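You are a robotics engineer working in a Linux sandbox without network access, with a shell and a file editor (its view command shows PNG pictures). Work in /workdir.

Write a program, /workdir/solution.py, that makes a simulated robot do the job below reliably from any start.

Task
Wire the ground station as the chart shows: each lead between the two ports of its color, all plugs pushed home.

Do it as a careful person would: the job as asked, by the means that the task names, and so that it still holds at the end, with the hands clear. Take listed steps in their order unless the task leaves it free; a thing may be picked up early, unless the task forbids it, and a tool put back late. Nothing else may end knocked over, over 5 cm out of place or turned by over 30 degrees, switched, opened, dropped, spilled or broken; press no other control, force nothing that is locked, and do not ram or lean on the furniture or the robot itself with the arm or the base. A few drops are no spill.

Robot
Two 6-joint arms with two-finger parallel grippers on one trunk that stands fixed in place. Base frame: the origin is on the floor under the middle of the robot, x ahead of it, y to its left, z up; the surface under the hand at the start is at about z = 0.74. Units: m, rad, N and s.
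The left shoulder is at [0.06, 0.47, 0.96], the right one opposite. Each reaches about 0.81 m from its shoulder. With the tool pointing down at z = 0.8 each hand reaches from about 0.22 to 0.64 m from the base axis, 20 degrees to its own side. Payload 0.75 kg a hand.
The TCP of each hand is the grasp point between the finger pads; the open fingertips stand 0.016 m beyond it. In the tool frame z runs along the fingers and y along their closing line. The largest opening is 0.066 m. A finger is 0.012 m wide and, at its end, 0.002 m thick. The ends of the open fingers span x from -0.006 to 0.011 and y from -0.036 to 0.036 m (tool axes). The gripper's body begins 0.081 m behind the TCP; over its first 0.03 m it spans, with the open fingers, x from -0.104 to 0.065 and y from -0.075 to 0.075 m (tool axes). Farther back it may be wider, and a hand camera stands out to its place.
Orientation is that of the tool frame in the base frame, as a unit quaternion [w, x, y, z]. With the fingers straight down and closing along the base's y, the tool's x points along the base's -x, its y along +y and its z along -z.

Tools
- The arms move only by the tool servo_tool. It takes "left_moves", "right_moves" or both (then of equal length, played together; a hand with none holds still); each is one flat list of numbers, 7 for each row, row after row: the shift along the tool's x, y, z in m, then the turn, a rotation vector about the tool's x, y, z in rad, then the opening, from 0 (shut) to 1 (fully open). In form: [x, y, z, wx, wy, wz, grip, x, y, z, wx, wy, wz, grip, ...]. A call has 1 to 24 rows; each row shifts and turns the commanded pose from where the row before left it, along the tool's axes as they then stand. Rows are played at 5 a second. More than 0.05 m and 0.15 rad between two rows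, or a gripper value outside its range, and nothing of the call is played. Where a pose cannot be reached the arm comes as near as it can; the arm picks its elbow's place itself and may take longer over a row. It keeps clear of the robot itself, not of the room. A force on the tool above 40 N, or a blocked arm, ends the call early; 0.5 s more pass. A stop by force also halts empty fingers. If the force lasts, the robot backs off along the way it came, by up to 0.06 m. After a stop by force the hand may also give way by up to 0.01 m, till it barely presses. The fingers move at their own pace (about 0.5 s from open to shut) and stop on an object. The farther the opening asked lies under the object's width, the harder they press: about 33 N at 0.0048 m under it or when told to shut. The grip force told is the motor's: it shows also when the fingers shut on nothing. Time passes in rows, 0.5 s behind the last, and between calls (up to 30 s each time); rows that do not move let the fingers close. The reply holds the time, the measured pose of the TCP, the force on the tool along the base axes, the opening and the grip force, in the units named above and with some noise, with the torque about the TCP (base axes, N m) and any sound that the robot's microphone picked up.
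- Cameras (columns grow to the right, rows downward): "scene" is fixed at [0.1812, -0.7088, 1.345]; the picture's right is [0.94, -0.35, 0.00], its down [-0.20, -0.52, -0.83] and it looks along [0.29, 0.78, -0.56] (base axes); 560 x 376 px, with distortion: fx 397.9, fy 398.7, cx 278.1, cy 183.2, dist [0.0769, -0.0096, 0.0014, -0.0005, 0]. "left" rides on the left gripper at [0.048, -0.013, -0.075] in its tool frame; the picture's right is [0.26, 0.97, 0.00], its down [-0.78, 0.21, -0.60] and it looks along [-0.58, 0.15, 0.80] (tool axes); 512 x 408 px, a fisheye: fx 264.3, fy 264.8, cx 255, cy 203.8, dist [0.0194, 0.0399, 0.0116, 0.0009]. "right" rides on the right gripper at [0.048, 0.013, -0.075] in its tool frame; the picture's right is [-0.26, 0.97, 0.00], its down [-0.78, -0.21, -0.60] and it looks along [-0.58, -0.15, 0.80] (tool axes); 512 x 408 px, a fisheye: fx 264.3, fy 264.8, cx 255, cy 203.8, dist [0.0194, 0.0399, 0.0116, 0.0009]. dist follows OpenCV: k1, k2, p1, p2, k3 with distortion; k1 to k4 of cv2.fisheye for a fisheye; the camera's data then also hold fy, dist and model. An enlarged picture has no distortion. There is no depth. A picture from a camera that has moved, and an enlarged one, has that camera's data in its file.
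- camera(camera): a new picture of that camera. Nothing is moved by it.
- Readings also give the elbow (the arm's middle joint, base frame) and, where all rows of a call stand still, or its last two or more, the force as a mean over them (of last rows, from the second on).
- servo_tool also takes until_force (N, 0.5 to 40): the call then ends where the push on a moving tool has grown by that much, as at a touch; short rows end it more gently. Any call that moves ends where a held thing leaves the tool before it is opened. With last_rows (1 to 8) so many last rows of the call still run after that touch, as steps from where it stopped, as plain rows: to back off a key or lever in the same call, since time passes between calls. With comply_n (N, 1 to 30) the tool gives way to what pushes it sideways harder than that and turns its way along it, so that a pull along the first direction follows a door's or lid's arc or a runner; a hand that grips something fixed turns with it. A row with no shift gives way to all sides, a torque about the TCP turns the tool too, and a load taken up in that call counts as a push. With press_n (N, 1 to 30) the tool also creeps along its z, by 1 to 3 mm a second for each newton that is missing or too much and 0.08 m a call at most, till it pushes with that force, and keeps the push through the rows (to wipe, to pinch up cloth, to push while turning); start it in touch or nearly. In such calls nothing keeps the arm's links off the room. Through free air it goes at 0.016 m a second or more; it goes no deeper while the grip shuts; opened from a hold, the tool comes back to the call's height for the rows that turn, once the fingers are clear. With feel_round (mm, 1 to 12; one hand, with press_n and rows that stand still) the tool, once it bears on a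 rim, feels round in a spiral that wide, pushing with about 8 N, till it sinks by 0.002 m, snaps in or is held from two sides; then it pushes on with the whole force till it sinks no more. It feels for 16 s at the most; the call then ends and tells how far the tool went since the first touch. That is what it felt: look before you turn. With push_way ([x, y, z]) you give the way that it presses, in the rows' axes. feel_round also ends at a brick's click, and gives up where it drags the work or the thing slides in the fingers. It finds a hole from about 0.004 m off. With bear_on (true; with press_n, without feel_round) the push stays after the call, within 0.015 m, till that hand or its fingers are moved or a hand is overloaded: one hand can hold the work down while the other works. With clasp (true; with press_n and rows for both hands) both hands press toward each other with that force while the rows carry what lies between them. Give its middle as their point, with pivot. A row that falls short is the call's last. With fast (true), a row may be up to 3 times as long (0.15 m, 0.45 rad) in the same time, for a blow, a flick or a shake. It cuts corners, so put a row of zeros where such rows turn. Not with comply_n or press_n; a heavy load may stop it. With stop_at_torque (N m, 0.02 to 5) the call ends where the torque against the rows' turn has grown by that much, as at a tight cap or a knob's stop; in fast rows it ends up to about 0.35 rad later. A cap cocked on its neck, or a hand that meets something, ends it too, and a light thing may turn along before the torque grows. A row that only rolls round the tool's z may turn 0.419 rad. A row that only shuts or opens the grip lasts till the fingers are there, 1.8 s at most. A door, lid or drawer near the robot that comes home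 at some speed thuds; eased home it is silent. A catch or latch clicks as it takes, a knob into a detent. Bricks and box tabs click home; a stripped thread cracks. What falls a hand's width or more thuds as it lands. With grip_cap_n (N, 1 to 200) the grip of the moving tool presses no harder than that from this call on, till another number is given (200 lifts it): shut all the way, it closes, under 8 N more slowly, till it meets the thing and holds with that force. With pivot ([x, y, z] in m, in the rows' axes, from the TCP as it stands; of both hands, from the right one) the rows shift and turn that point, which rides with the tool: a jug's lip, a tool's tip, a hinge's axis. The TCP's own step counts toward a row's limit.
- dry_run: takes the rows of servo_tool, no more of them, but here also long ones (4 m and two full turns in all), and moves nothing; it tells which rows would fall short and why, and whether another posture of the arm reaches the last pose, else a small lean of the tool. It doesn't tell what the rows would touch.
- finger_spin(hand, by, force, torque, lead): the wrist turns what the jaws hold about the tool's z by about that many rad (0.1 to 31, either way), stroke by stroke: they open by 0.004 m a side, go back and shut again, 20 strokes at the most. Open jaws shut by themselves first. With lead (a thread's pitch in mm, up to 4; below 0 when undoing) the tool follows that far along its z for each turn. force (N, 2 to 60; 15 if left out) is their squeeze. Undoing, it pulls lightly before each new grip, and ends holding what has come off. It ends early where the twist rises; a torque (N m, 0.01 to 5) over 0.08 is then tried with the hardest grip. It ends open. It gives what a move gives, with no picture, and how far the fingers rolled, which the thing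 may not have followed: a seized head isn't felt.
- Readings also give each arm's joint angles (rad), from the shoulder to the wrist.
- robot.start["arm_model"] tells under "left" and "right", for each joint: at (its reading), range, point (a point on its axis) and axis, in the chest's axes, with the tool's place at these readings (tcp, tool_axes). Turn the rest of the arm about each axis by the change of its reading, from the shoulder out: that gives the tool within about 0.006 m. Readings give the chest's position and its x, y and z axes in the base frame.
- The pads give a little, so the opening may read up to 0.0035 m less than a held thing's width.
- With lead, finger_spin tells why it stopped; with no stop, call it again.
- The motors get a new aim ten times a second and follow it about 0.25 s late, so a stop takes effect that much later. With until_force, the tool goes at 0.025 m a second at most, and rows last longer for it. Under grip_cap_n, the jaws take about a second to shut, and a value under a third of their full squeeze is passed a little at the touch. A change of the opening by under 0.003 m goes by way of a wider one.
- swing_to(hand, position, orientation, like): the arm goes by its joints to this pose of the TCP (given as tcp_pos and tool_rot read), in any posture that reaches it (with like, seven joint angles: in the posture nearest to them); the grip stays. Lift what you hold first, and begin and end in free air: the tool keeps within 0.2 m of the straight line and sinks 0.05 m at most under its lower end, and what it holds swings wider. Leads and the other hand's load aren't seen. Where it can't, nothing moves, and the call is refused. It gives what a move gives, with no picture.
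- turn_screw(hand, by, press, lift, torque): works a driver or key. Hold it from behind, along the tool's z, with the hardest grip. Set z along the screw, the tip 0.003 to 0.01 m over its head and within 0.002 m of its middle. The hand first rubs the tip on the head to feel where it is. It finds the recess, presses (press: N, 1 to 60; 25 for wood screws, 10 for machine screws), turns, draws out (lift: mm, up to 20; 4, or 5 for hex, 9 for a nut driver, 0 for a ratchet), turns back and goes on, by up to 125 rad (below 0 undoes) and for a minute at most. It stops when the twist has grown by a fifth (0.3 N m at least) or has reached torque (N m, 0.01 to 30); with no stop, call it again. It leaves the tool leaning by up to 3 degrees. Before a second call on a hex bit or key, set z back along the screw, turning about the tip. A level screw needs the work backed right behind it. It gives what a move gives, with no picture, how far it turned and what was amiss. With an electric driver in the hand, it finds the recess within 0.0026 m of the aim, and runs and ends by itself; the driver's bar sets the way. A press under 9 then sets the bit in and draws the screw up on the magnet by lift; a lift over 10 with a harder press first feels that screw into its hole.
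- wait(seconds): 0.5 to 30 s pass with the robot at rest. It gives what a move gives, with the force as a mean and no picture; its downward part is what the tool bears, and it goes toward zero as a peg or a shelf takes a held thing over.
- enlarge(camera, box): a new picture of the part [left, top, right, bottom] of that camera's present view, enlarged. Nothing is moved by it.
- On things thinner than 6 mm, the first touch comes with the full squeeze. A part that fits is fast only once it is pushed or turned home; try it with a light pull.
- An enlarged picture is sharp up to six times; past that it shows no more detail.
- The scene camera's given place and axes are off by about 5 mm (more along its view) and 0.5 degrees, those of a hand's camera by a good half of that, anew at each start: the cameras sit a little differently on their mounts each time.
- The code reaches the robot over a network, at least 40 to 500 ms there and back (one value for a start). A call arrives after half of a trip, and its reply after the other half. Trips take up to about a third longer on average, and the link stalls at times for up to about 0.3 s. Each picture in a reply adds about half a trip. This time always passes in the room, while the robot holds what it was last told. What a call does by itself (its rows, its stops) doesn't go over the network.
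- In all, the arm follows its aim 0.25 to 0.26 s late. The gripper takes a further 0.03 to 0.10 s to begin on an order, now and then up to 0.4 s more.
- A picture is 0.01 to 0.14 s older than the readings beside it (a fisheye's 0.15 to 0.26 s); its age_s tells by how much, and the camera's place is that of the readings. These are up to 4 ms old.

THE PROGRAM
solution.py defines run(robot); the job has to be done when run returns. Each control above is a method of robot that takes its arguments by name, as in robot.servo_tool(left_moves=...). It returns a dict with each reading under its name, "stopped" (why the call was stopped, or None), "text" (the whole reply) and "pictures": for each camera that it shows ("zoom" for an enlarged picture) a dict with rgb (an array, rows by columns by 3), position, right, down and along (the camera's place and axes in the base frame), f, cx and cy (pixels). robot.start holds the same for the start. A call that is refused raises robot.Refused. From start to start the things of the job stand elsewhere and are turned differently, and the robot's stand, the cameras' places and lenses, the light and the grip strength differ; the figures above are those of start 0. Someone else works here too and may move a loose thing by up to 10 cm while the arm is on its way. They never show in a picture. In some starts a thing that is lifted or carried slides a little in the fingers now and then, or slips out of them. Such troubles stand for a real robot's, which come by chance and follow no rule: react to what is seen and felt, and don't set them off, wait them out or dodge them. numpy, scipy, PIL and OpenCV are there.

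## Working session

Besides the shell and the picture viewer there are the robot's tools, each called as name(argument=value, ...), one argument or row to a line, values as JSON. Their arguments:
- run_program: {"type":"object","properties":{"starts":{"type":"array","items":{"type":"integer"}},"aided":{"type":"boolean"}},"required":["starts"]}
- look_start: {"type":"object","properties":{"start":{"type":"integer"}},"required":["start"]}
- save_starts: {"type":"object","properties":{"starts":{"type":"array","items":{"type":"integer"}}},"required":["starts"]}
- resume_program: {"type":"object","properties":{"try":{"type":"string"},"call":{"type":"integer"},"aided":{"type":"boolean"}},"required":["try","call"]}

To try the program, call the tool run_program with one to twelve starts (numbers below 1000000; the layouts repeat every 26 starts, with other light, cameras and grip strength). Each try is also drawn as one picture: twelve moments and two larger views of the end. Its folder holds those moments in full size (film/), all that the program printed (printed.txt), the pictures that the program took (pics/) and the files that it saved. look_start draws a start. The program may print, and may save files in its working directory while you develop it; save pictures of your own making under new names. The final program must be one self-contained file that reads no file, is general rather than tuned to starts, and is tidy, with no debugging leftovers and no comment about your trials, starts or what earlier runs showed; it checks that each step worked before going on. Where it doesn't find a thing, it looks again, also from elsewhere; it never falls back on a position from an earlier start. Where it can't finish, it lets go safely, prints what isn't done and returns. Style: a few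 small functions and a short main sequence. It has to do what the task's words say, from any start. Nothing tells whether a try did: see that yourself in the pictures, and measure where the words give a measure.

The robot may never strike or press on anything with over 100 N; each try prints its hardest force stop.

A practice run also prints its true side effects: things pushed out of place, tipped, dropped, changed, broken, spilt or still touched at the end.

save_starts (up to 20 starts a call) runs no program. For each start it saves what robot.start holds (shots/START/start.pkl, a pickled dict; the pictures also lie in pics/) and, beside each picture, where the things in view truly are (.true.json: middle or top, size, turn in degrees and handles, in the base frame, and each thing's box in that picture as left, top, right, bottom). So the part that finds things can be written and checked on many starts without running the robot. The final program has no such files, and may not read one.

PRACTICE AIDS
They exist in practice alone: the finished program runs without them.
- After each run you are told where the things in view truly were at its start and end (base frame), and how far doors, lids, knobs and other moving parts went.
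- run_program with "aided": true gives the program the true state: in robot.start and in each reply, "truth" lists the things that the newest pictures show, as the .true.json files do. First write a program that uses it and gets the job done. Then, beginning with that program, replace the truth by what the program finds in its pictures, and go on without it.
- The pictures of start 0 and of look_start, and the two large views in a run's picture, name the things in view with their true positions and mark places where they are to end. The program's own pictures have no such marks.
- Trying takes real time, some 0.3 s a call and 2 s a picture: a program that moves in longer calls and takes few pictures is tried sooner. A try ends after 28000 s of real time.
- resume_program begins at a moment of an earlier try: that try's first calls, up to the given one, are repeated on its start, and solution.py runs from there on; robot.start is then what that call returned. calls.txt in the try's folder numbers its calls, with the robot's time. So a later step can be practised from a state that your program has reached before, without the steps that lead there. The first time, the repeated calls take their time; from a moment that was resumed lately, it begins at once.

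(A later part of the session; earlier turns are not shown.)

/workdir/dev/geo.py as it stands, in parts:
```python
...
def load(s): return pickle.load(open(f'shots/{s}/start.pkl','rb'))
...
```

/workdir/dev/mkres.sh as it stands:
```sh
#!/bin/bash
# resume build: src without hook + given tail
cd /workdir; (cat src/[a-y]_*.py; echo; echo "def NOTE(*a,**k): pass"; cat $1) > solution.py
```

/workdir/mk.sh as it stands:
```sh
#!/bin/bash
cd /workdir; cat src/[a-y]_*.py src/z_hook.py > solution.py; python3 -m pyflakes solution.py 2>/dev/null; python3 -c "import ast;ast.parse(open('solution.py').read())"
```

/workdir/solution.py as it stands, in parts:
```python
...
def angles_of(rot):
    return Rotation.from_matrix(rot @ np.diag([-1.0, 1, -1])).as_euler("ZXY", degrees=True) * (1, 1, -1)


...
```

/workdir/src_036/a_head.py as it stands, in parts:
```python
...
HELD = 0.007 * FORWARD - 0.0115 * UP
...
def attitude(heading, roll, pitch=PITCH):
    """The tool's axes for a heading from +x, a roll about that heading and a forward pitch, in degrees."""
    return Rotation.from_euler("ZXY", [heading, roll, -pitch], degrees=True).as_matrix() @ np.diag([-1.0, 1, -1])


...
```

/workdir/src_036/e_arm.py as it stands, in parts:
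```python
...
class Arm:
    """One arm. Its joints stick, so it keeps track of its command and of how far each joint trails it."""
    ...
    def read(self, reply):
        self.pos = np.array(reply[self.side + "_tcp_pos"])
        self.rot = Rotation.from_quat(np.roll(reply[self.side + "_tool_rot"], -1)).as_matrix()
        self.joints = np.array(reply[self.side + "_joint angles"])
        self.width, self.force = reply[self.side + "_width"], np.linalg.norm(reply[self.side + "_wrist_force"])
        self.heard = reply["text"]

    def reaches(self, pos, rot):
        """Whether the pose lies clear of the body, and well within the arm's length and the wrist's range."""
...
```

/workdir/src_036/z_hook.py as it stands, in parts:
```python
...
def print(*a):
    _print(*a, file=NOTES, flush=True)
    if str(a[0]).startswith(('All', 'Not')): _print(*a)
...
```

```bash
cd /workdir && sed -n 269,326p runs/036_start1042/notes.txt | cut -c1-190; echo ...; sed -n 447,504p runs/036_start1042/notes.txt | cut -c1-190
```

```text
 992 handle colour=yellow at=[0.342 -0.163 0.746] port=RECORDERIN arm=right bold=False crowded=False pinned=0.00 near=
 998   fit q=0.84 tool=[-6.3 1.0 -29.6] yaw_pitch=[2.9 3.7] w=26.00 true=([0.339, -0.152, 0.746], -2.0, 90)
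1001   fit q=0.85 tool=[-0.7 1.4 -14.5] yaw_pitch=[-0.1 -0.9] w=26.00 true=([0.339, -0.152, 0.746], -2.0, 90)
1006   down at=[-0.9 -0.3 3.6] turn=[0.1 0.1 0.1] F=[-1.6 -1.5 0.5]
1007   down at=[-1.0 -0.3 2.1] turn=[0.1 0.1 0.1] F=[-2.4 -3.2 4.3]
1008   down at=[-1.0 -0.2 2.1] turn=[0.1 0.1 0.1] F=[-2.8 -4.2 7.3]
1011  shut at=[-0.9 -0.9 2.1] slant=0.00 w=10.80
1014   fit q=0.69 tool=[0.7 0.8 -2.0] yaw_pitch=[0.5 -0.1] w=10.80 true=([0.34, -0.142, 0.772], 0.0, 91)
1021   fit q=0.82 tool=[-1.3 0.5 -1.1] yaw_pitch=[-0.3 -0.7] w=10.80 true=([0.485, 0.017, 0.783], 18.0, 87)
1021 line score=0.84 turn=[0.0 -2.4 4.3] off=[1.0 -4.2 -1.3] hole=[0.0 -0.4 0.0]
1028   fit q=0.71 tool=[0.1 -0.8 -3.2] yaw_pitch=[-3.6 -4.7] w=10.80 true=([0.483, 0.014, 0.781], 59.0, 89)
1028 line score=0.85 turn=[0.3 -5.1 1.4] off=[-1.5 0.8 2.0] hole=[0.0 -0.4 -0.4]
1032   fit q=0.73 tool=[0.4 0.1 -2.8] yaw_pitch=[-2.1 -4.6] w=10.80 true=([0.48, 0.016, 0.785], 157.0, 94)
1032 line score=0.65 turn=[0.0 0.5 -1.7] off=[-0.1 -0.6 2.1] hole=[0.0 0.6 3.0]
1036 before err=[-2.3 1.2 -1.2] F[-2.9 -3.8 0.5] w10.8  true [0.5, 0.012, 0.784] 153.0 93
1037 push err=[-0.4 -0.8 -1.4] push=0.00 F[0.2 0.5 -1.0] w10.8  true [0.502, 0.01, 0.784] 155.0 93
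1038 push err=[2.5 -1.7 -0.9] push=0.00 F[-2.1 -1.9 0.9] w10.8  true [0.505, 0.009, 0.784] 155.0 93
1039 push err=[2.7 -1.1 -1.7] push=0.00 F[-4.8 -4.9 1.6] w10.8  true [0.505, 0.009, 0.783] 154.0 93
1040 push err=[2.8 -0.8 -1.9] push=2.50 F[-7.7 -4.5 1.9] w10.8  true [0.505, 0.009, 0.783] 152.0 93
1041 push err=[2.8 -0.9 -1.6] push=5.00 F[-7.7 -3.5 -1.0] w10.8  true [0.505, 0.009, 0.783] 148.0 93
1042 push err=[2.9 -0.4 -1.8] push=7.50 F[-9.9 -5.8 0.9] w10.8  true [0.505, 0.01, 0.784] 146.0 93
1047   fit q=0.76 tool=[0.4 -0.1 -3.5] yaw_pitch=[-2.3 -5.3] w=10.80 true=([0.484, 0.013, 0.782], 151.0, 93)
1047 line score=0.84 turn=[0.1 -0.7 -0.3] off=[-0.6 0.6 2.5] hole=[0.0 0.4 0.6]
1051 before err=[-1.9 -0.2 -0.6] F[-3.2 -3.5 0.8] w10.8  true [0.5, 0.01, 0.783] 156.0 94
1052 push err=[-0.2 -1.4 -0.6] push=0.00 F[-2.8 -3.6 -0.1] w10.8  true [0.502, 0.009, 0.783] 156.0 94
1053 push err=[1.6 -1.3 -0.2] push=0.00 F[-3.2 -3.2 1.0] w10.8  true [0.504, 0.009, 0.783] 157.0 94
1054 push err=[2.8 -0.2 -0.1] push=0.00 F[-2.9 -3.5 1.0] w10.8  true [0.505, 0.01, 0.783] 158.0 94
1055 push err=[2.9 0.9 -0.8] push=2.50 F[-7.3 -5.3 1.9] w10.8  true [0.505, 0.011, 0.783] 157.0 94
1056 push err=[3.0 1.1 -0.9] push=5.00 F[-9.0 -3.3 0.3] w10.8  true [0.505, 0.011, 0.783] 157.0 94
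1057 push err=[3.0 1.1 -0.9] push=7.50 F[-8.1 -2.9 -1.9] w10.8  true [0.505, 0.011, 0.783] 154.0 94
1063   fit q=0.78 tool=[-1.5 0.6 -0.6] yaw_pitch=[-0.2 -0.6] w=10.80 true=([0.485, 0.013, 0.781], 154.0, 94)
1063 line score=0.83 turn=[-0.3 5.1 -0.4] off=[2.0 0.2 1.6] hole=[0.0 0.4 1.0]
1067   fit q=0.80 tool=[-1.1 0.4 -1.1] yaw_pitch=[-0.2 -0.4] w=10.80 true=([0.483, 0.016, 0.782], 60.0, 89)
1067 line score=0.86 turn=[-0.0 0.1 0.1] off=[0.3 -1.5 -0.0] hole=[0.0 -0.2 -0.2]
1071 before err=[-2.7 0.7 -2.2] F[-2.9 -3.0 0.4] w10.8  true [0.501, 0.011, 0.779] 53.0 89
1072 push err=[-0.7 0.6 -0.5] push=0.00 F[-3.1 -2.8 0.4] w10.8  true [0.503, 0.011, 0.778] 57.0 89
1073 push err=[1.1 0.7 -0.4] push=0.00 F[-3.3 -4.0 0.5] w10.8  true [0.505, 0.011, 0.778] 60.0 89
1074 push err=[1.3 1.1 -0.5] push=0.00 F[-6.2 -5.5 1.8] w10.8  true [0.505, 0.011, 0.778] 58.0 89
1075 push err=[1.1 1.6 -0.8] push=2.50 F[-6.9 -3.2 1.0] w10.8  true [0.505, 0.012, 0.778] 63.0 89
1076 push err=[1.2 2.0 -0.8] push=5.00 F[-6.8 0.4 -2.0] w10.8  true [0.505, 0.012, 0.778] 67.0 89
1077 push err=[1.2 2.1 -0.8] push=7.50 F[-9.3 -1.8 -1.4] w10.8  true [0.505, 0.012, 0.778] 68.0 89
1082   fit q=0.80 tool=[-1.1 0.5 -1.0] yaw_pitch=[-0.2 -0.5] w=10.80 true=([0.486, 0.013, 0.781], 54.0, 89)
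1082 line score=0.85 turn=[0.0 -0.3 -0.3] off=[-0.1 0.3 0.2] hole=[0.0 0.0 -0.2]
1086 before err=[-2.3 0.5 2.5] F[-2.8 -3.6 0.9] w10.8  true [0.502, 0.011, 0.783] 53.0 89
1087 push err=[-0.5 2.4 0.4] push=0.00 F[-3.2 -3.7 1.4] w10.8  true [0.504, 0.013, 0.783] 58.0 89
1088 push err=[1.2 -0.2 -2.7] push=0.00 F[-1.5 -1.9 0.2] w10.8  true [0.506, 0.01, 0.78] 55.0 89
1089 push err=[1.9 -0.2 -0.9] push=0.00 F[-4.8 -3.3 -2.9] w10.8  true [0.506, 0.01, 0.782] 58.0 89
1090 push err=[4.7 0.1 -2.5] push=2.50 F[-5.8 -4.6 3.0] w10.8  true [0.509, 0.01, 0.78] 65.0 89
1091 push err=[7.9 -0.3 -2.4] push=2.50 F[-5.9 -5.1 0.7] w10.8  true [0.512, 0.01, 0.78] 66.0 89
1092 push err=[9.0 -0.0 -2.4] push=2.50 F[-9.4 -8.3 2.9] w10.8  true [0.513, 0.01, 0.78] 63.0 89
1093 push err=[9.1 -0.2 -2.2] push=5.00 F[-5.6 -2.5 -5.4] w10.8  true [0.513, 0.01, 0.781] 61.0 89
1094 push err=[9.8 -0.0 -1.7] push=7.50 F[-10.0 -2.9 -7.0] w10.8  true [0.514, 0.01, 0.781] 50.0 88
1095 push err=[10.1 -0.0 -1.7] push=10.00 F[-12.5 -4.5 -8.1] w10.8  true [0.514, 0.01, 0.781] 50.0 88
1096 push err=[10.7 0.2 -1.8] push=12.50 F[-15.5 -6.7 -7.0] w10.8  true [0.515, 0.01, 0.781] 48.0 88
1097 push err=[13.9 -0.1 -1.9] push=15.00 F[-13.4 -6.8 -3.5] w10.8 snap true [0.518, 0.01, 0.781] 60.0 88
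1098 push err=[15.4 0.3 -3.1] push=15.00 F[-23.7 -13.0 4.7] w10.8  true [0.519, 0.01, 0.78] 90.0 90
1103   fit q=0.89 tool=[14.9 6.7 -25.7] yaw_pitch=[1.0 2.7] w=65.80 true=([0.519, 0.01, 0.78], -87.0, 90)
1103 seated port=RECORDERIN off=[-0.2 0.3 -1.0]
...
1534 handle colour=green at=[0.359 -0.144 0.746] port=RECORDEROUT arm=right bold=False crowded=False pinned=0.00 near=
1540   fit q=0.89 tool=[16.6 -5.6 -40.3] yaw_pitch=[-21.6 2.4] w=31.00 true=([0.353, -0.13, 0.746], 143.0, 90)
1547   fit q=0.89 tool=[1.5 -1.4 -11.9] yaw_pitch=[-19.1 -0.8] w=31.00 true=([0.353, -0.13, 0.746], 143.0, 90)
1551   down at=[0.4 -0.0 4.0] turn=[0.3 -0.3 -0.2] F=[-0.8 0.1 1.8]
1552   down at=[0.5 0.1 2.4] turn=[0.4 -0.2 -0.3] F=[-1.3 -2.3 4.6]
1553   down at=[0.8 -0.4 2.3] turn=[0.6 -0.5 -0.2] F=[-5.2 -8.2 13.8]
1554   down at=[0.8 -0.3 2.2] turn=[0.4 -0.4 0.1] F=[-5.7 -8.9 15.8]
1555   down at=[1.4 -1.0 2.6] turn=[0.7 -0.4 0.0] F=[-8.6 -12.2 21.0]
1558  shut at=[0.4 -2.1 2.0] slant=19.99 w=10.80
1561   fit q=0.76 tool=[-1.1 0.8 -1.5] yaw_pitch=[0.1 -1.3] w=10.80 true=([0.344, -0.145, 0.775], 162.0, 89)
1569   fit q=0.76 tool=[-0.3 0.3 -1.4] yaw_pitch=[0.1 -1.3] w=10.80 true=([0.484, -0.044, 0.781], 20.0, 86)
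1569 line score=0.84 turn=[0.1 -3.2 3.2] off=[1.2 -2.1 0.4] hole=[0.0 0.2 -0.6]
1573   fit q=0.80 tool=[-0.2 0.6 -1.2] yaw_pitch=[-0.0 -1.5] w=10.80 true=([0.483, -0.045, 0.782], 39.0, 88)
1573 line score=0.84 turn=[0.0 -0.6 0.4] off=[0.8 -0.1 0.4] hole=[0.0 0.8 -0.2]
1577 before err=[-4.4 2.1 -1.1] F[-9.6 -5.7 3.5] w10.8  true [0.499, -0.047, 0.78] 45.0 89
1578 push err=[-5.7 3.8 -1.1] push=0.00 F[-1.7 3.0 -0.2] w10.8  true [0.498, -0.046, 0.78] 40.0 89
1579 push err=[-4.8 2.9 -1.1] push=2.50 F[-1.2 3.8 -1.9] w10.8  true [0.499, -0.047, 0.78] 63.0 89
1580 push err=[-4.9 3.3 -0.8] push=5.00 F[-3.3 3.9 -2.7] w10.8  true [0.499, -0.046, 0.78] 56.0 89
1581 push err=[-5.3 3.4 -0.6] push=7.50 F[-5.5 3.0 -1.0] w10.8  true [0.499, -0.046, 0.78] 48.0 89
1587   fit q=0.80 tool=[-0.5 0.4 -1.3] yaw_pitch=[0.0 -1.3] w=10.80 true=([0.486, -0.046, 0.78], 61.0, 89)
1587 line score=0.84 turn=[0.0 0.3 -0.9] off=[0.0 -0.5 1.8] hole=[0.0 0.8 -0.6]
1591 before err=[-5.3 3.1 0.6] F[-11.7 -6.6 3.3] w10.8  true [0.499, -0.046, 0.782] 32.0 88
1592 push err=[-4.1 0.8 -0.9] push=0.00 F[-1.7 1.6 1.9] w10.8  true [0.5, -0.049, 0.78] 80.0 90
1593 push err=[-4.9 1.0 -1.6] push=0.00 F[-12.0 -6.2 2.7] w10.8  true [0.499, -0.048, 0.779] 59.0 89
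1594 push err=[-4.2 3.9 0.1] push=2.50 F[-5.0 2.0 -4.1] w10.8  true [0.5, -0.045, 0.781] 60.0 89
1595 push err=[-5.4 3.1 -0.2] push=5.00 F[-10.9 -1.4 -4.5] w10.8  true [0.499, -0.046, 0.781] 56.0 89
1596 push err=[-4.5 3.1 -0.0] push=7.50 F[-7.1 0.8 -3.2] w10.8  true [0.5, -0.046, 0.781] 73.0 89
1602   fit q=0.78 tool=[-0.2 0.2 -1.3] yaw_pitch=[-0.2 -1.4] w=10.80 true=([0.485, -0.044, 0.781], 42.0, 89)
1602 line score=0.84 turn=[0.0 -0.4 0.2] off=[0.8 -2.2 0.8] hole=[0.0 0.4 -0.6]
1606 before err=[-5.2 0.2 -2.2] F[-8.3 -4.5 2.5] w10.8  true [0.499, -0.049, 0.779] 44.0 89
1607 push err=[-5.2 2.5 0.1] push=0.00 F[-10.0 -4.9 3.6] w10.8  true [0.499, -0.047, 0.779] 36.0 89
1608 push err=[-4.5 2.6 -0.3] push=2.50 F[-4.1 1.6 1.3] w10.8  true [0.499, -0.047, 0.779] 41.0 89
1609 push err=[-4.8 2.7 -0.5] push=5.00 F[-8.7 -0.8 -3.7] w10.8  true [0.499, -0.047, 0.778] 45.0 89
1610 push err=[-4.7 3.3 0.1] push=7.50 F[-8.9 -1.8 -4.8] w10.8  true [0.499, -0.046, 0.779] 46.0 89
1616   fit q=0.78 tool=[-0.1 0.4 -1.2] yaw_pitch=[-0.3 -1.4] w=10.80 true=([0.484, -0.047, 0.781], 40.0, 89)
1616 line score=0.85 turn=[-0.0 0.1 -0.1] off=[1.2 0.5 1.1] hole=[0.0 0.6 -0.6]
1620 before err=[-3.7 3.0 3.3] F[-8.3 -4.3 3.2] w10.8  true [0.5, -0.047, 0.784] 24.0 89
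1621 push err=[-3.5 2.7 1.0] push=0.00 F[-5.7 -2.2 9.2] w10.8  true [0.5, -0.047, 0.784] 38.0 89
1622 push err=[-3.7 1.8 0.6] push=2.50 F[-9.7 -4.7 3.3] w10.8  true [0.5, -0.048, 0.783] 50.0 89
1623 push err=[-2.8 2.6 1.5] push=5.00 F[-7.8 -3.3 2.1] w10.8  true [0.501, -0.047, 0.784] 48.0 89
1624 push err=[-0.7 2.1 2.2] push=7.50 F[-2.9 -1.2 0.3] w10.8  true [0.503, -0.048, 0.785] 79.0 90
1625 push err=[1.4 1.2 2.7] push=7.50 F[-8.4 -3.9 2.6] w10.8  true [0.505, -0.049, 0.786] 84.0 90
1626 push err=[1.7 1.5 2.8] push=7.50 F[-14.7 -6.7 6.4] w10.8  true [0.505, -0.048, 0.786] 75.0 90
1632   fit q=0.78 tool=[-0.5 0.5 -1.2] yaw_pitch=[-0.1 -1.4] w=10.80 true=([0.486, -0.046, 0.781], 22.0, 88)
1632 line score=0.85 turn=[0.0 -0.5 0.3] off=[-0.0 0.2 1.0] hole=[0.0 0.6 -0.6]
1636 before err=[-5.4 2.3 -0.2] F[-10.2 -5.8 2.9] w10.8  true [0.499, -0.048, 0.78] 18.0 89
1637 push err=[-5.2 2.2 -0.7] push=0.00 F[-11.1 -6.9 3.1] w10.8  true [0.499, -0.046, 0.78] 54.0 89
1638 push err=[-4.9 3.6 0.4] push=2.50 F[-2.1 4.6 -2.4] w10.8  true [0.499, -0.044, 0.781] 40.0 89
1639 push err=[-5.3 3.6 0.5] push=5.00 F[-5.3 1.8 -0.5] w10.8  true [0.499, -0.044, 0.781] 30.0 89
1640 push err=[-5.1 3.1 0.4] push=7.50 F[-4.3 3.6 -4.5] w10.8  true [0.499, -0.045, 0.781] 45.0 89
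1646   fit q=0.80 tool=[-0.2 0.5 -1.2] yaw_pitch=[-0.1 -1.3] w=10.80 true=([0.485, -0.046, 0.781], 52.0, 89)
1646 line score=0.84 turn=[-0.0 0.3 -0.7] off=[0.5 0.0 0.4] hole=[0.0 0.8 -0.6]
1650 before err=[-6.2 0.5 -0.1] F[-10.6 -5.2 3.0] w10.8  true [0.497, -0.049, 0.781] 21.0 88
1651 push err=[-5.5 -0.6 -1.7] push=0.00 F[-0.2 2.5 0.1] w10.8  true [0.498, -0.052, 0.779] 50.0 89
1652 push err=[-5.6 -0.1 -1.9] push=2.50 F[-14.1 -7.6 2.8] w10.8  true [0.498, -0.052, 0.779] 39.0 89
1653 push err=[-5.4 1.3 -0.4] push=5.00 F[-11.3 -3.6 -5.4] w10.8  true [0.498, -0.05, 0.78] 32.0 88
1654 push err=[-4.6 0.9 -0.4] push=7.50 F[-9.6 -2.8 1.0] w10.8  true [0.499, -0.051, 0.78] 61.0 89
the green plug did not snap into RECORDER OUT
```

```bash
cd /workdir && sed -n 1560,1585p runs/036_start1042/calls.txt | cut -c1-260
```

```text
1560 1580.1 s servo_tool
1561 1580.2 s enlarge
1562 1581.1 s servo_tool
1563 1585.8 s servo_tool
1564 1586.8 s servo_tool
1565 1588.0 s servo_tool
1566 1588.8 s servo_tool
1567 1589.7 s servo_tool
1568 1590.5 s servo_tool
1569 1590.5 s enlarge
1570 1591.5 s servo_tool
1571 1592.7 s servo_tool
1572 1593.5 s servo_tool
1573 1593.6 s enlarge
1574 1594.7 s servo_tool
1575 1595.5 s servo_tool
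1576 1596.6 s servo_tool
1577 1597.7 s servo_tool
1578 1598.7 s servo_tool
1579 1599.5 s servo_tool
1580 1600.3 s servo_tool
1581 1601.1 s servo_tool
1582 1602.7 s servo_tool
1583 1603.5 s servo_tool
1584 1604.7 s servo_tool
1585 1605.7 s servo_tool
```

```bash
cd /workdir && cat runs/036_start1042/printed.txt | tail -30 | cut -c1-400; ls runs/036_start1042/film; ls shots | head; python3 -c "
import json,glob
f=sorted(glob.glob('shots/*/pics/*scene*.true.json'))
print(f[:3])
d=json.load(open(f[0]))
for t in (d if isinstance(d,list) else d.get('things',d)): print(t)
" | cut -c1-260
```

```text
Not pushed home: POWER B, RECORDER OUT
00_0s.png
01_70s.png
02_186s.png
03_356s.png
04_604s.png
05_914s.png
06_1246s.png
07_1882s.png
08_2197s.png
09_2563s.png
10_3151s.png
11_3653s.png
0
1
10
11
12
13
14
15
16
17
['shots/0/pics/000_scene.true.json', 'shots/1/pics/000_scene.true.json', 'shots/10/pics/000_scene.true.json']
{'name': 'red lead', 'centre': [0.43, 0.129, 0.744], 'corners': [[0.37, -0.083, 0.746], [0.37, -0.083, 0.746], [0.487, 0.342, 0.746], [0.487, 0.342, 0.746]], 'top_z': 0.746, 'box': [240, 147, 262, 243]}
{'name': 'red plug', 'centre': [0.488, 0.363, 0.746], 'size': [0.013, 0.013, 0.046], 'yaw': 177.0, 'tilt': 90, 'foot_top_z': [0.738, 0.754]}
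{'name': 'red plug', 'centre': [0.369, -0.104, 0.746], 'size': [0.013, 0.013, 0.046], 'yaw': 178.0, 'tilt': 90, 'foot_top_z': [0.738, 0.754], 'box': [253, 242, 262, 258]}
{'name': 'blue lead', 'centre': [0.315, -0.03, 0.743], 'corners': [[0.304, -0.257, 0.746], [0.304, -0.257, 0.746], [0.329, 0.197, 0.746], [0.329, 0.197, 0.746]], 'top_z': 0.746, 'box': [207, 181, 252, 314]}
{'name': 'blue plug', 'centre': [0.33, 0.217, 0.746], 'size': [0.013, 0.013, 0.046], 'yaw': 177.0, 'tilt': 90, 'foot_top_z': [0.738, 0.754], 'box': [204, 173, 210, 182]}
{'name': 'blue plug', 'centre': [0.303, -0.277, 0.746], 'size': [0.013, 0.013, 0.046], 'yaw': 177.0, 'tilt': 90, 'foot_top_z': [0.738, 0.754], 'box': [248, 313, 259, 336]}
{'name': 'yellow lead', 'centre': [0.439, -0.002, 0.743], 'corners': [[0.418, 0.224, 0.746], [0.457, -0.228, 0.746], [0.457, -0.228, 0.746], [0.418, 0.224, 0.746]], 'top_z': 0.746, 'box': [236, 169, 319, 279]}
{'name': 'yellow plug', 'centre': [0.417, 0.247, 0.746], 'size': [0.013, 0.013, 0.05], 'yaw': -179.0, 'tilt': 90, 'foot_top_z': [0.738, 0.754], 'box': [231, 161, 238, 170]}
{'name': 'yellow plug', 'centre': [0.458, -0.251, 0.746], 'size': [0.013, 0.013, 0.05], 'yaw': -176.0, 'tilt': 90, 'foot_top_z': [0.738, 0.754], 'box': [318, 278, 333, 298]}
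{'name': 'green lead', 'centre': [0.284, 0.059, 0.743], 'corners': [[0.259, -0.167, 0.746], [0.259, -0.167, 0.746], [0.308, 0.285, 0.746], [0.308, 0.285, 0.746]], 'top_z': 0.746, 'box': [193, 166, 215, 284]}
{'name': 'green plug', 'centre': [0.311, 0.308, 0.746], 'size': [0.013, 0.013, 0.05], 'yaw': 174.0, 'tilt': 90, 'foot_top_z': [0.738, 0.754], 'box': [191, 158, 196, 167]}
{'name': 'green plug', 'centre': [0.256, -0.189, 0.746], 'size': [0.013, 0.013, 0.05], 'yaw': 174.0, 'tilt': 90, 'foot_top_z': [0.738, 0.754], 'box': [211, 284, 220, 305]}
{'name': 'blue stick end', 'centre': [0.395, 0.415, 0.759], 'size': [0.014, 0.014, 0.018], 'yaw': -90.0, 'tilt': 0, 'foot_top_z': [0.75, 0.768], 'box': [210, 134, 215, 141]}
{'name': 'blue stick end', 'centre': [0.445, 0.415, 0.759], 'size': [0.014, 0.014, 0.018], 'yaw': -90.0, 'tilt': 0, 'foot_top_z': [0.75, 0.768]}
{'name': 'peg block', 'centre': [0.42, 0.415, 0.747], 'size': [0.028, 0.08, 0.015], 'yaw': -90.0, 'tilt': 0, 'foot_top_z': [0.74, 0.755], 'box': [208, 135, 233, 145]}
{'name': 'wiring chart', 'centre': [0.706, 0.129, 0.923], 'size': [0.42, 0.143, 0.367], 'yaw': -89.0, 'tilt': 0, 'foot_top_z': [0.74, 1.107], 'box': [294, 14, 434, 206]}
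```

View /workdir/runs/036_start1042/film.png

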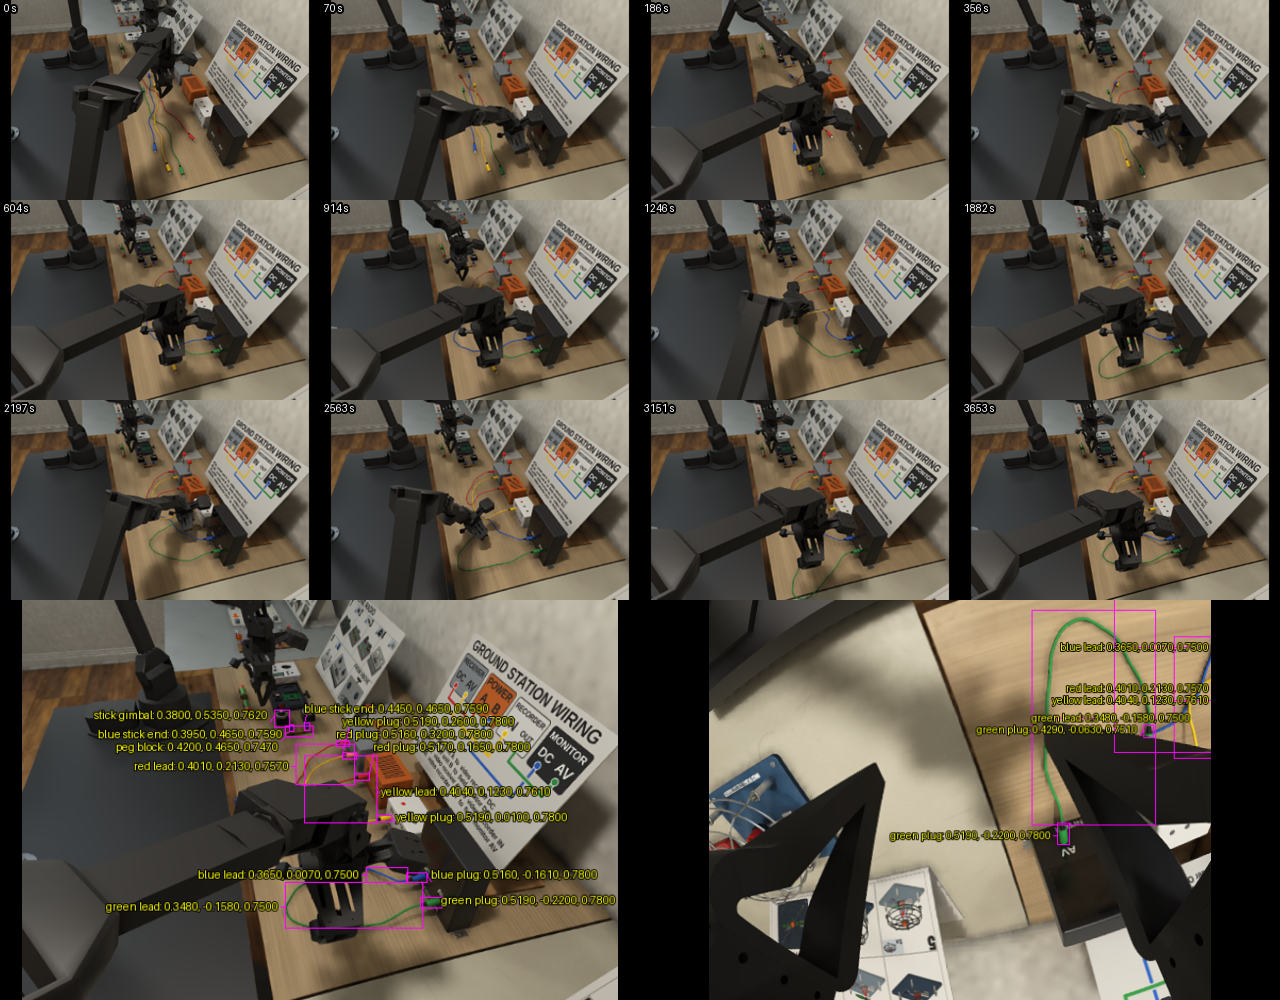

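```bash
cd /workdir && cat > dev/tail_a.py <<'EOF'
def run(robot):
    from PIL import Image
    r = robot.start
    print(r['right_tcp_pos'], r['right_tool_rot'], angles_of(Rotation.from_quat(np.roll(r['right_tool_rot'], -1)).as_matrix()), r['right_wrist_force'], r['right_ft_torque'])
    p = robot.enlarge(camera='scene', box=[290, 130, 450, 290])['pictures']['zoom']
    Image.fromarray(p['rgb']).save('z_scene.png')
    p = robot.camera(camera='right')['pictures']['right']
    Image.fromarray(p['rgb']).save('z_right.png')
    p = robot.camera(camera='left')['pictures']['left']
    Image.fromarray(p['rgb']).save('z_left.png')
EOF
dev/mkres.sh dev/tail_a.py; tail -12 solution.py
```

```text
def NOTE(*a,**k): pass
def run(robot):
    from PIL import Image
    r = robot.start
    print(r['right_tcp_pos'], r['right_tool_rot'], angles_of(Rotation.from_quat(np.roll(r['right_tool_rot'], -1)).as_matrix()), r['right_wrist_force'], r['right_ft_torque'])
    p = robot.enlarge(camera='scene', box=[290, 130, 450, 290])['pictures']['zoom']
    Image.fromarray(p['rgb']).save('z_scene.png')
    p = robot.camera(camera='right')['pictures']['right']
    Image.fromarray(p['rgb']).save('z_right.png')
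    p = robot.camera(camera='left')['pictures']['left']
    Image.fromarray(p['rgb']).save('z_left.png')
```

resume_program(
  try="036_start1042",
  call=1577,
  aided=true,
)

```text
start 1042: the program ran to its end; ended at 1598 s after 3 calls; force stops 0; side effects: gs green lead a is still touched; picture: runs/037_start1042/film.png
truly, at the start (base frame, m): red lead middle [0.405, 0.127, 0.743]; red plug middle [0.343, 0.366, 0.746], turned -170.0 degrees; red plug middle [0.467, -0.112, 0.746], turned -166.0 degrees; blue lead middle [0.349, 0.118, 0.744]; blue plug middle [0.392, 0.361, 0.746], turned 175.0 degrees; blue plug middle [0.304, -0.124, 0.746], turned 172.0 degrees; yellow lead middle [0.357, 0.024, 0.744]; yellow plug middle [0.402, 0.269, 0.746], turned 170.0 degrees; yellow plug middle [0.332, -0.224, 0.746], turned -179.0 degrees; green lead middle [0.355, -0.002, 0.743]; green plug middle [0.334, 0.244, 0.746], turned 175.0 degrees; green plug middle [0.375, -0.247, 0.746], turned 180.0 degrees; blue stick end middle [0.395, 0.465, 0.759], turned -90.0 degrees; wiring chart middle [0.707, -0.015, 0.923], turned -92.0 degrees; blue stick end middle [0.445, 0.465, 0.759], turned -90.0 degrees; peg block middle [0.42, 0.465, 0.747], turned -90.0 degrees
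truly, at the end (base frame, m): red lead middle [0.401, 0.213, 0.757]; red plug middle [0.516, 0.32, 0.78], turned 91.0 degrees; red plug middle [0.517, 0.165, 0.78], turned -88.0 degrees; blue lead middle [0.36, 0.005, 0.752]; blue plug middle [0.207, 0.183, 0.746], turned -141.0 degrees; blue plug middle [0.516, -0.159, 0.78], turned -91.0 degrees; yellow lead middle [0.406, 0.12, 0.761]; yellow plug middle [0.519, 0.26, 0.78], turned -88.0 degrees; yellow plug middle [0.519, 0.01, 0.78], turned -140.0 degrees; green lead middle [0.382, -0.131, 0.759]; green plug middle [0.499, -0.047, 0.78], turned 46.0 degrees; green plug middle [0.519, -0.22, 0.78], turned -89.0 degrees; wiring chart middle [0.707, -0.015, 0.923], turned -92.0 degrees; blue stick end middle [0.395, 0.465, 0.759], turned -90.0 degrees; peg block middle [0.42, 0.465, 0.747], turned -90.0 degrees; blue stick end middle [0.445, 0.465, 0.759], turned -90.0 degrees
[0.491, -0.0475, 0.7911] [0.275, 0.01, 0.949, 0.156] [ 4.01583616 17.5410176  32.94074192] [-9.1, -5.5, 3.7] [0.22, -1.14, -0.66]
```

```bash
cd /workdir && ./mk.sh; ls runs/037_start1042; python3 -c "
from PIL import Image
d='runs/037_start1042/'
a=[Image.open(d+n) for n in ('z_scene.png','z_right.png','z_left.png')]
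print([i.size for i in a])
W=Image.new('RGB',(a[0].width+512,max(a[0].height,816)))
W.paste(a[0],(0,0));W.paste(a[1],(a[0].width,0));W.paste(a[2],(a[0].width,408));W.save('v/g.png')"
```

```text
calls.txt
film
film.png
pics
printed.txt
solution.py
z_left.png
z_right.png
z_scene.png
[(560, 375), (512, 408), (512, 408)]
```

View /workdir/v/g.png

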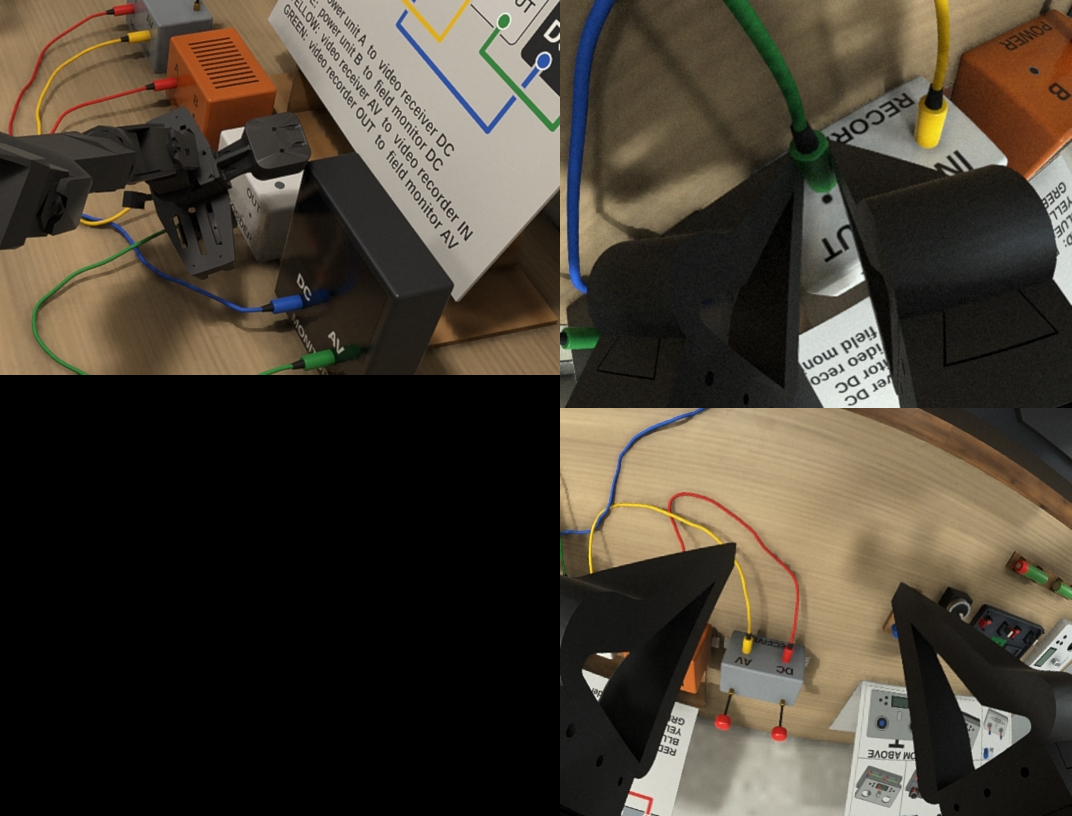

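```bash
cd /workdir && cat > dev/b1.py <<'EOF'
import pickle, glob, numpy as np
src=''.join(open(f).read() for f in sorted(glob.glob('src/[a-y]_*.py')))
exec(src)
NOTE=lambda *a,**k:None
class R: pass
r=R(); r.start=pickle.load(open('shots/0/start.pkl','rb'))
for side in ('right','left'):
    arm=Arm(r,side)
    print(side, arm.shoulder)
    for y in np.arange(-0.2,0.13,0.02)*(-arm.sign):
        ok=[l for l in range(-24,22,2) if arm.reaches(np.array([0.53-0.013,y,0.78])-attitude(0,arm.sign*l)@HELD, attitude(0,arm.sign*l))]
        ok2=[l for l in range(-24,22,2) if arm.reaches(np.array([0.53-0.11,y,0.82]), attitude(0,arm.sign*l))]
        print(f'{y:.2f}', ok[:1], ok[-1:], len(ok), '|', ok2[:1], ok2[-1:], len(ok2))
EOF
python3 dev/b1.py; cat dev/a5.py | head -40
```

```text
right [ 0.0598 -0.47    0.9598]
-0.20 [-10] [20] 16 | [-10] [20] 16
-0.18 [-12] [20] 17 | [-12] [20] 17
-0.16 [-14] [20] 18 | [-14] [20] 18
-0.14 [-16] [20] 19 | [-16] [20] 19
-0.12 [-18] [20] 20 | [-18] [20] 20
-0.10 [-20] [20] 21 | [-20] [20] 21
-0.08 [-20] [20] 21 | [-22] [20] 22
-0.06 [-22] [16] 20 | [-22] [20] 22
-0.04 [-24] [10] 18 | [-24] [20] 23
-0.02 [-24] [2] 14 | [-24] [20] 23
-0.00 [-24] [-4] 11 | [-24] [14] 20
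0.02 [-24] [-10] 8 | [-24] [8] 17
0.04 [-24] [-16] 5 | [-24] [2] 14
0.06 [-24] [-22] 2 | [-24] [-6] 10
0.08 [] [] 0 | [-24] [-12] 7
0.10 [] [] 0 | [-24] [-18] 4
0.12 [] [] 0 | [] [] 0
left [0.0598 0.47   0.9598]
0.20 [-10] [20] 16 | [-10] [20] 16
0.18 [-12] [20] 17 | [-12] [20] 17
0.16 [-14] [20] 18 | [-14] [20] 18
0.14 [-16] [20] 19 | [-16] [20] 19
0.12 [-18] [20] 20 | [-18] [20] 20
0.10 [-20] [20] 21 | [-20] [20] 21
0.08 [-20] [20] 21 | [-22] [20] 22
0.06 [-22] [16] 20 | [-22] [20] 22
0.04 [-24] [10] 18 | [-24] [20] 23
0.02 [-24] [2] 14 | [-24] [20] 23
0.00 [-24] [-4] 11 | [-24] [14] 20
-0.02 [-24] [-10] 8 | [-24] [8] 17
-0.04 [-24] [-16] 5 | [-24] [2] 14
-0.06 [-24] [-22] 2 | [-24] [-6] 10
-0.08 [] [] 0 | [-24] [-12] 7
-0.10 [] [] 0 | [-24] [-18] 4
-0.12 [] [] 0 | [] [] 0
exec(open('dev/u6.py').read().split("def work")[0])
def angles(arm,pos,rot):
    wrist = pos - 0.2 * rot[:, 2] - arm.shoulder
    length = np.linalg.norm(wrist)
    dip = np.arccos(min(1,length / 0.606)) - np.arcsin(wrist[2] / length)
    forearm = Rotation.from_euler("ZY", [np.arctan2(wrist[1], wrist[0]), dip + np.pi / 2]).as_matrix()
    return np.r_[length,Rotation.from_matrix(forearm.T @ rot).as_euler("ZYZ"),min(pos[0] + CORNERS @ rot[0] - LEAST_AHEAD)]
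arms,ports,T,off=setup(0)
rows=[]
for run in sys.argv[1:]:
    log=pickle.load(open(f'runs/{run}/log.pkl','rb')); lines=open(f'runs/{run}/notes.txt').read().split('\n')
    for i,l in enumerate(lines):
        w=l.split()
        if len(w)>1 and w[1]=='shut' or 'out of reach' in l:
            call=int([x for x in lines[:i+1] if x.split()[:1] and x.split()[0].isdigit()][-1].split()[0])
            nxt=[x for x in lines[i+1:] if x.split()[:1] and x.split()[0].isdigit()]
            hi=call if w[1]=='shut' else int(nxt[0].split()[0]) if nxt else 99999
            E=[e for e in log if e['call']<=hi and e['tag'] in('pick_up','drag','hover')]
            if not E: continue
            e=E[-1]; a=angles(arms[e['side']=='right'],e['pos'],e['rot'])
            rows.append((abs(a[3]),run,e['call'],e['tag'],e['side'],e['pos'],angles_of(e['rot']).round(),a,'OUT' if w[1]!='shut' else ''))
rows.sort(key=lambda r:-r[0])
for k,r in enumerate(rows):
    if r[0]>2.8 or r[-1]: print(*r[1:])
```

```bash
cd /workdir && cat > dev/b2.py <<'EOF'
import glob,re,collections
stat=collections.defaultdict(lambda:[0,0,0])
for d in sorted(glob.glob('runs/02[6-9]_*')+glob.glob('runs/03[16]_*')):
    try: L=open(d+'/notes.txt').read().split('\n')
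    except: continue
    port=arm=None; cur=None; res=[]
    for l in L:
        m=re.search(r'handle .* port=(\w+) arm=(\w+)',l)
        if m: port,arm=m.groups()
        m=re.search(r'(before|push) err=\[(\S+) (\S+) (\S+)\].* F\[(\S+) (\S+) (\S+)\].*true \[(\S+), (\S+),',l)
        if m:
            if m.group(1)=='before': cur=dict(port=port,arm=arm,snap=False,maxF=0,y=float(m.group(9))); res.append(cur)
            if cur is None: continue
            cur['x']=float(m.group(8)); cur['snap']|='snap' in l; cur['y']=float(m.group(9))
            if float(m.group(8))<0.5015 : cur['maxF']=max(cur['maxF'],-float(m.group(5)))
    for c in res:
        k=(c['port'],c['arm'],round(c['y']/0.05)*0.05 if c['port'][:3]=='REC' else 0)
        stat[k][0]+=1; stat[k][1]+=not c['snap']; stat[k][2]+=c['maxF']>7
for k in sorted(stat,key=str): print(k,stat[k])
EOF
python3 dev/b2.py
```

```text
('MONITORAV', 'right', 0) [72, 2, 0]
('MONITORDC', 'right', 0) [74, 0, 0]
('POWERA', 'left', 0) [64, 0, 0]
('POWERA', 'right', 0) [7, 0, 0]
('POWERB', 'left', 0) [70, 4, 0]
('POWERB', 'right', 0) [5, 0, 0]
('RECEIVERAV', 'left', 0.1) [7, 0, 0]
('RECEIVERAV', 'left', 0.15000000000000002) [2, 0, 0]
('RECEIVERAV', 'left', 0.2) [41, 2, 0]
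('RECEIVERAV', 'left', 0.25) [20, 0, 0]
('RECEIVERAV', 'left', 0.30000000000000004) [3, 0, 0]
('RECEIVERDC', 'left', 0.15000000000000002) [8, 1, 0]
('RECEIVERDC', 'left', 0.2) [2, 0, 0]
('RECEIVERDC', 'left', 0.25) [39, 0, 0]
('RECEIVERDC', 'left', 0.30000000000000004) [20, 0, 0]
('RECEIVERDC', 'left', 0.35000000000000003) [3, 0, 0]
('RECORDERIN', 'left', -0.05) [4, 0, 0]
('RECORDERIN', 'left', 0.0) [3, 0, 0]
('RECORDERIN', 'left', 0.05) [3, 0, 0]
('RECORDERIN', 'right', -0.05) [35, 0, 0]
('RECORDERIN', 'right', -0.1) [2, 0, 0]
('RECORDERIN', 'right', -0.15000000000000002) [8, 1, 0]
('RECORDERIN', 'right', 0.0) [18, 3, 0]
('RECORDERIN', 'right', 0.25) [1, 0, 0]
('RECORDEROUT', 'left', -0.05) [5, 1, 0]
('RECORDEROUT', 'left', 0.0) [2, 0, 0]
('RECORDEROUT', 'left', 0.35000000000000003) [1, 0, 0]
('RECORDEROUT', 'right', -0.05) [57, 41, 32]
('RECORDEROUT', 'right', -0.1) [42, 4, 0]
('RECORDEROUT', 'right', -0.15000000000000002) [3, 1, 1]
('RECORDEROUT', 'right', -0.2) [7, 0, 0]
```

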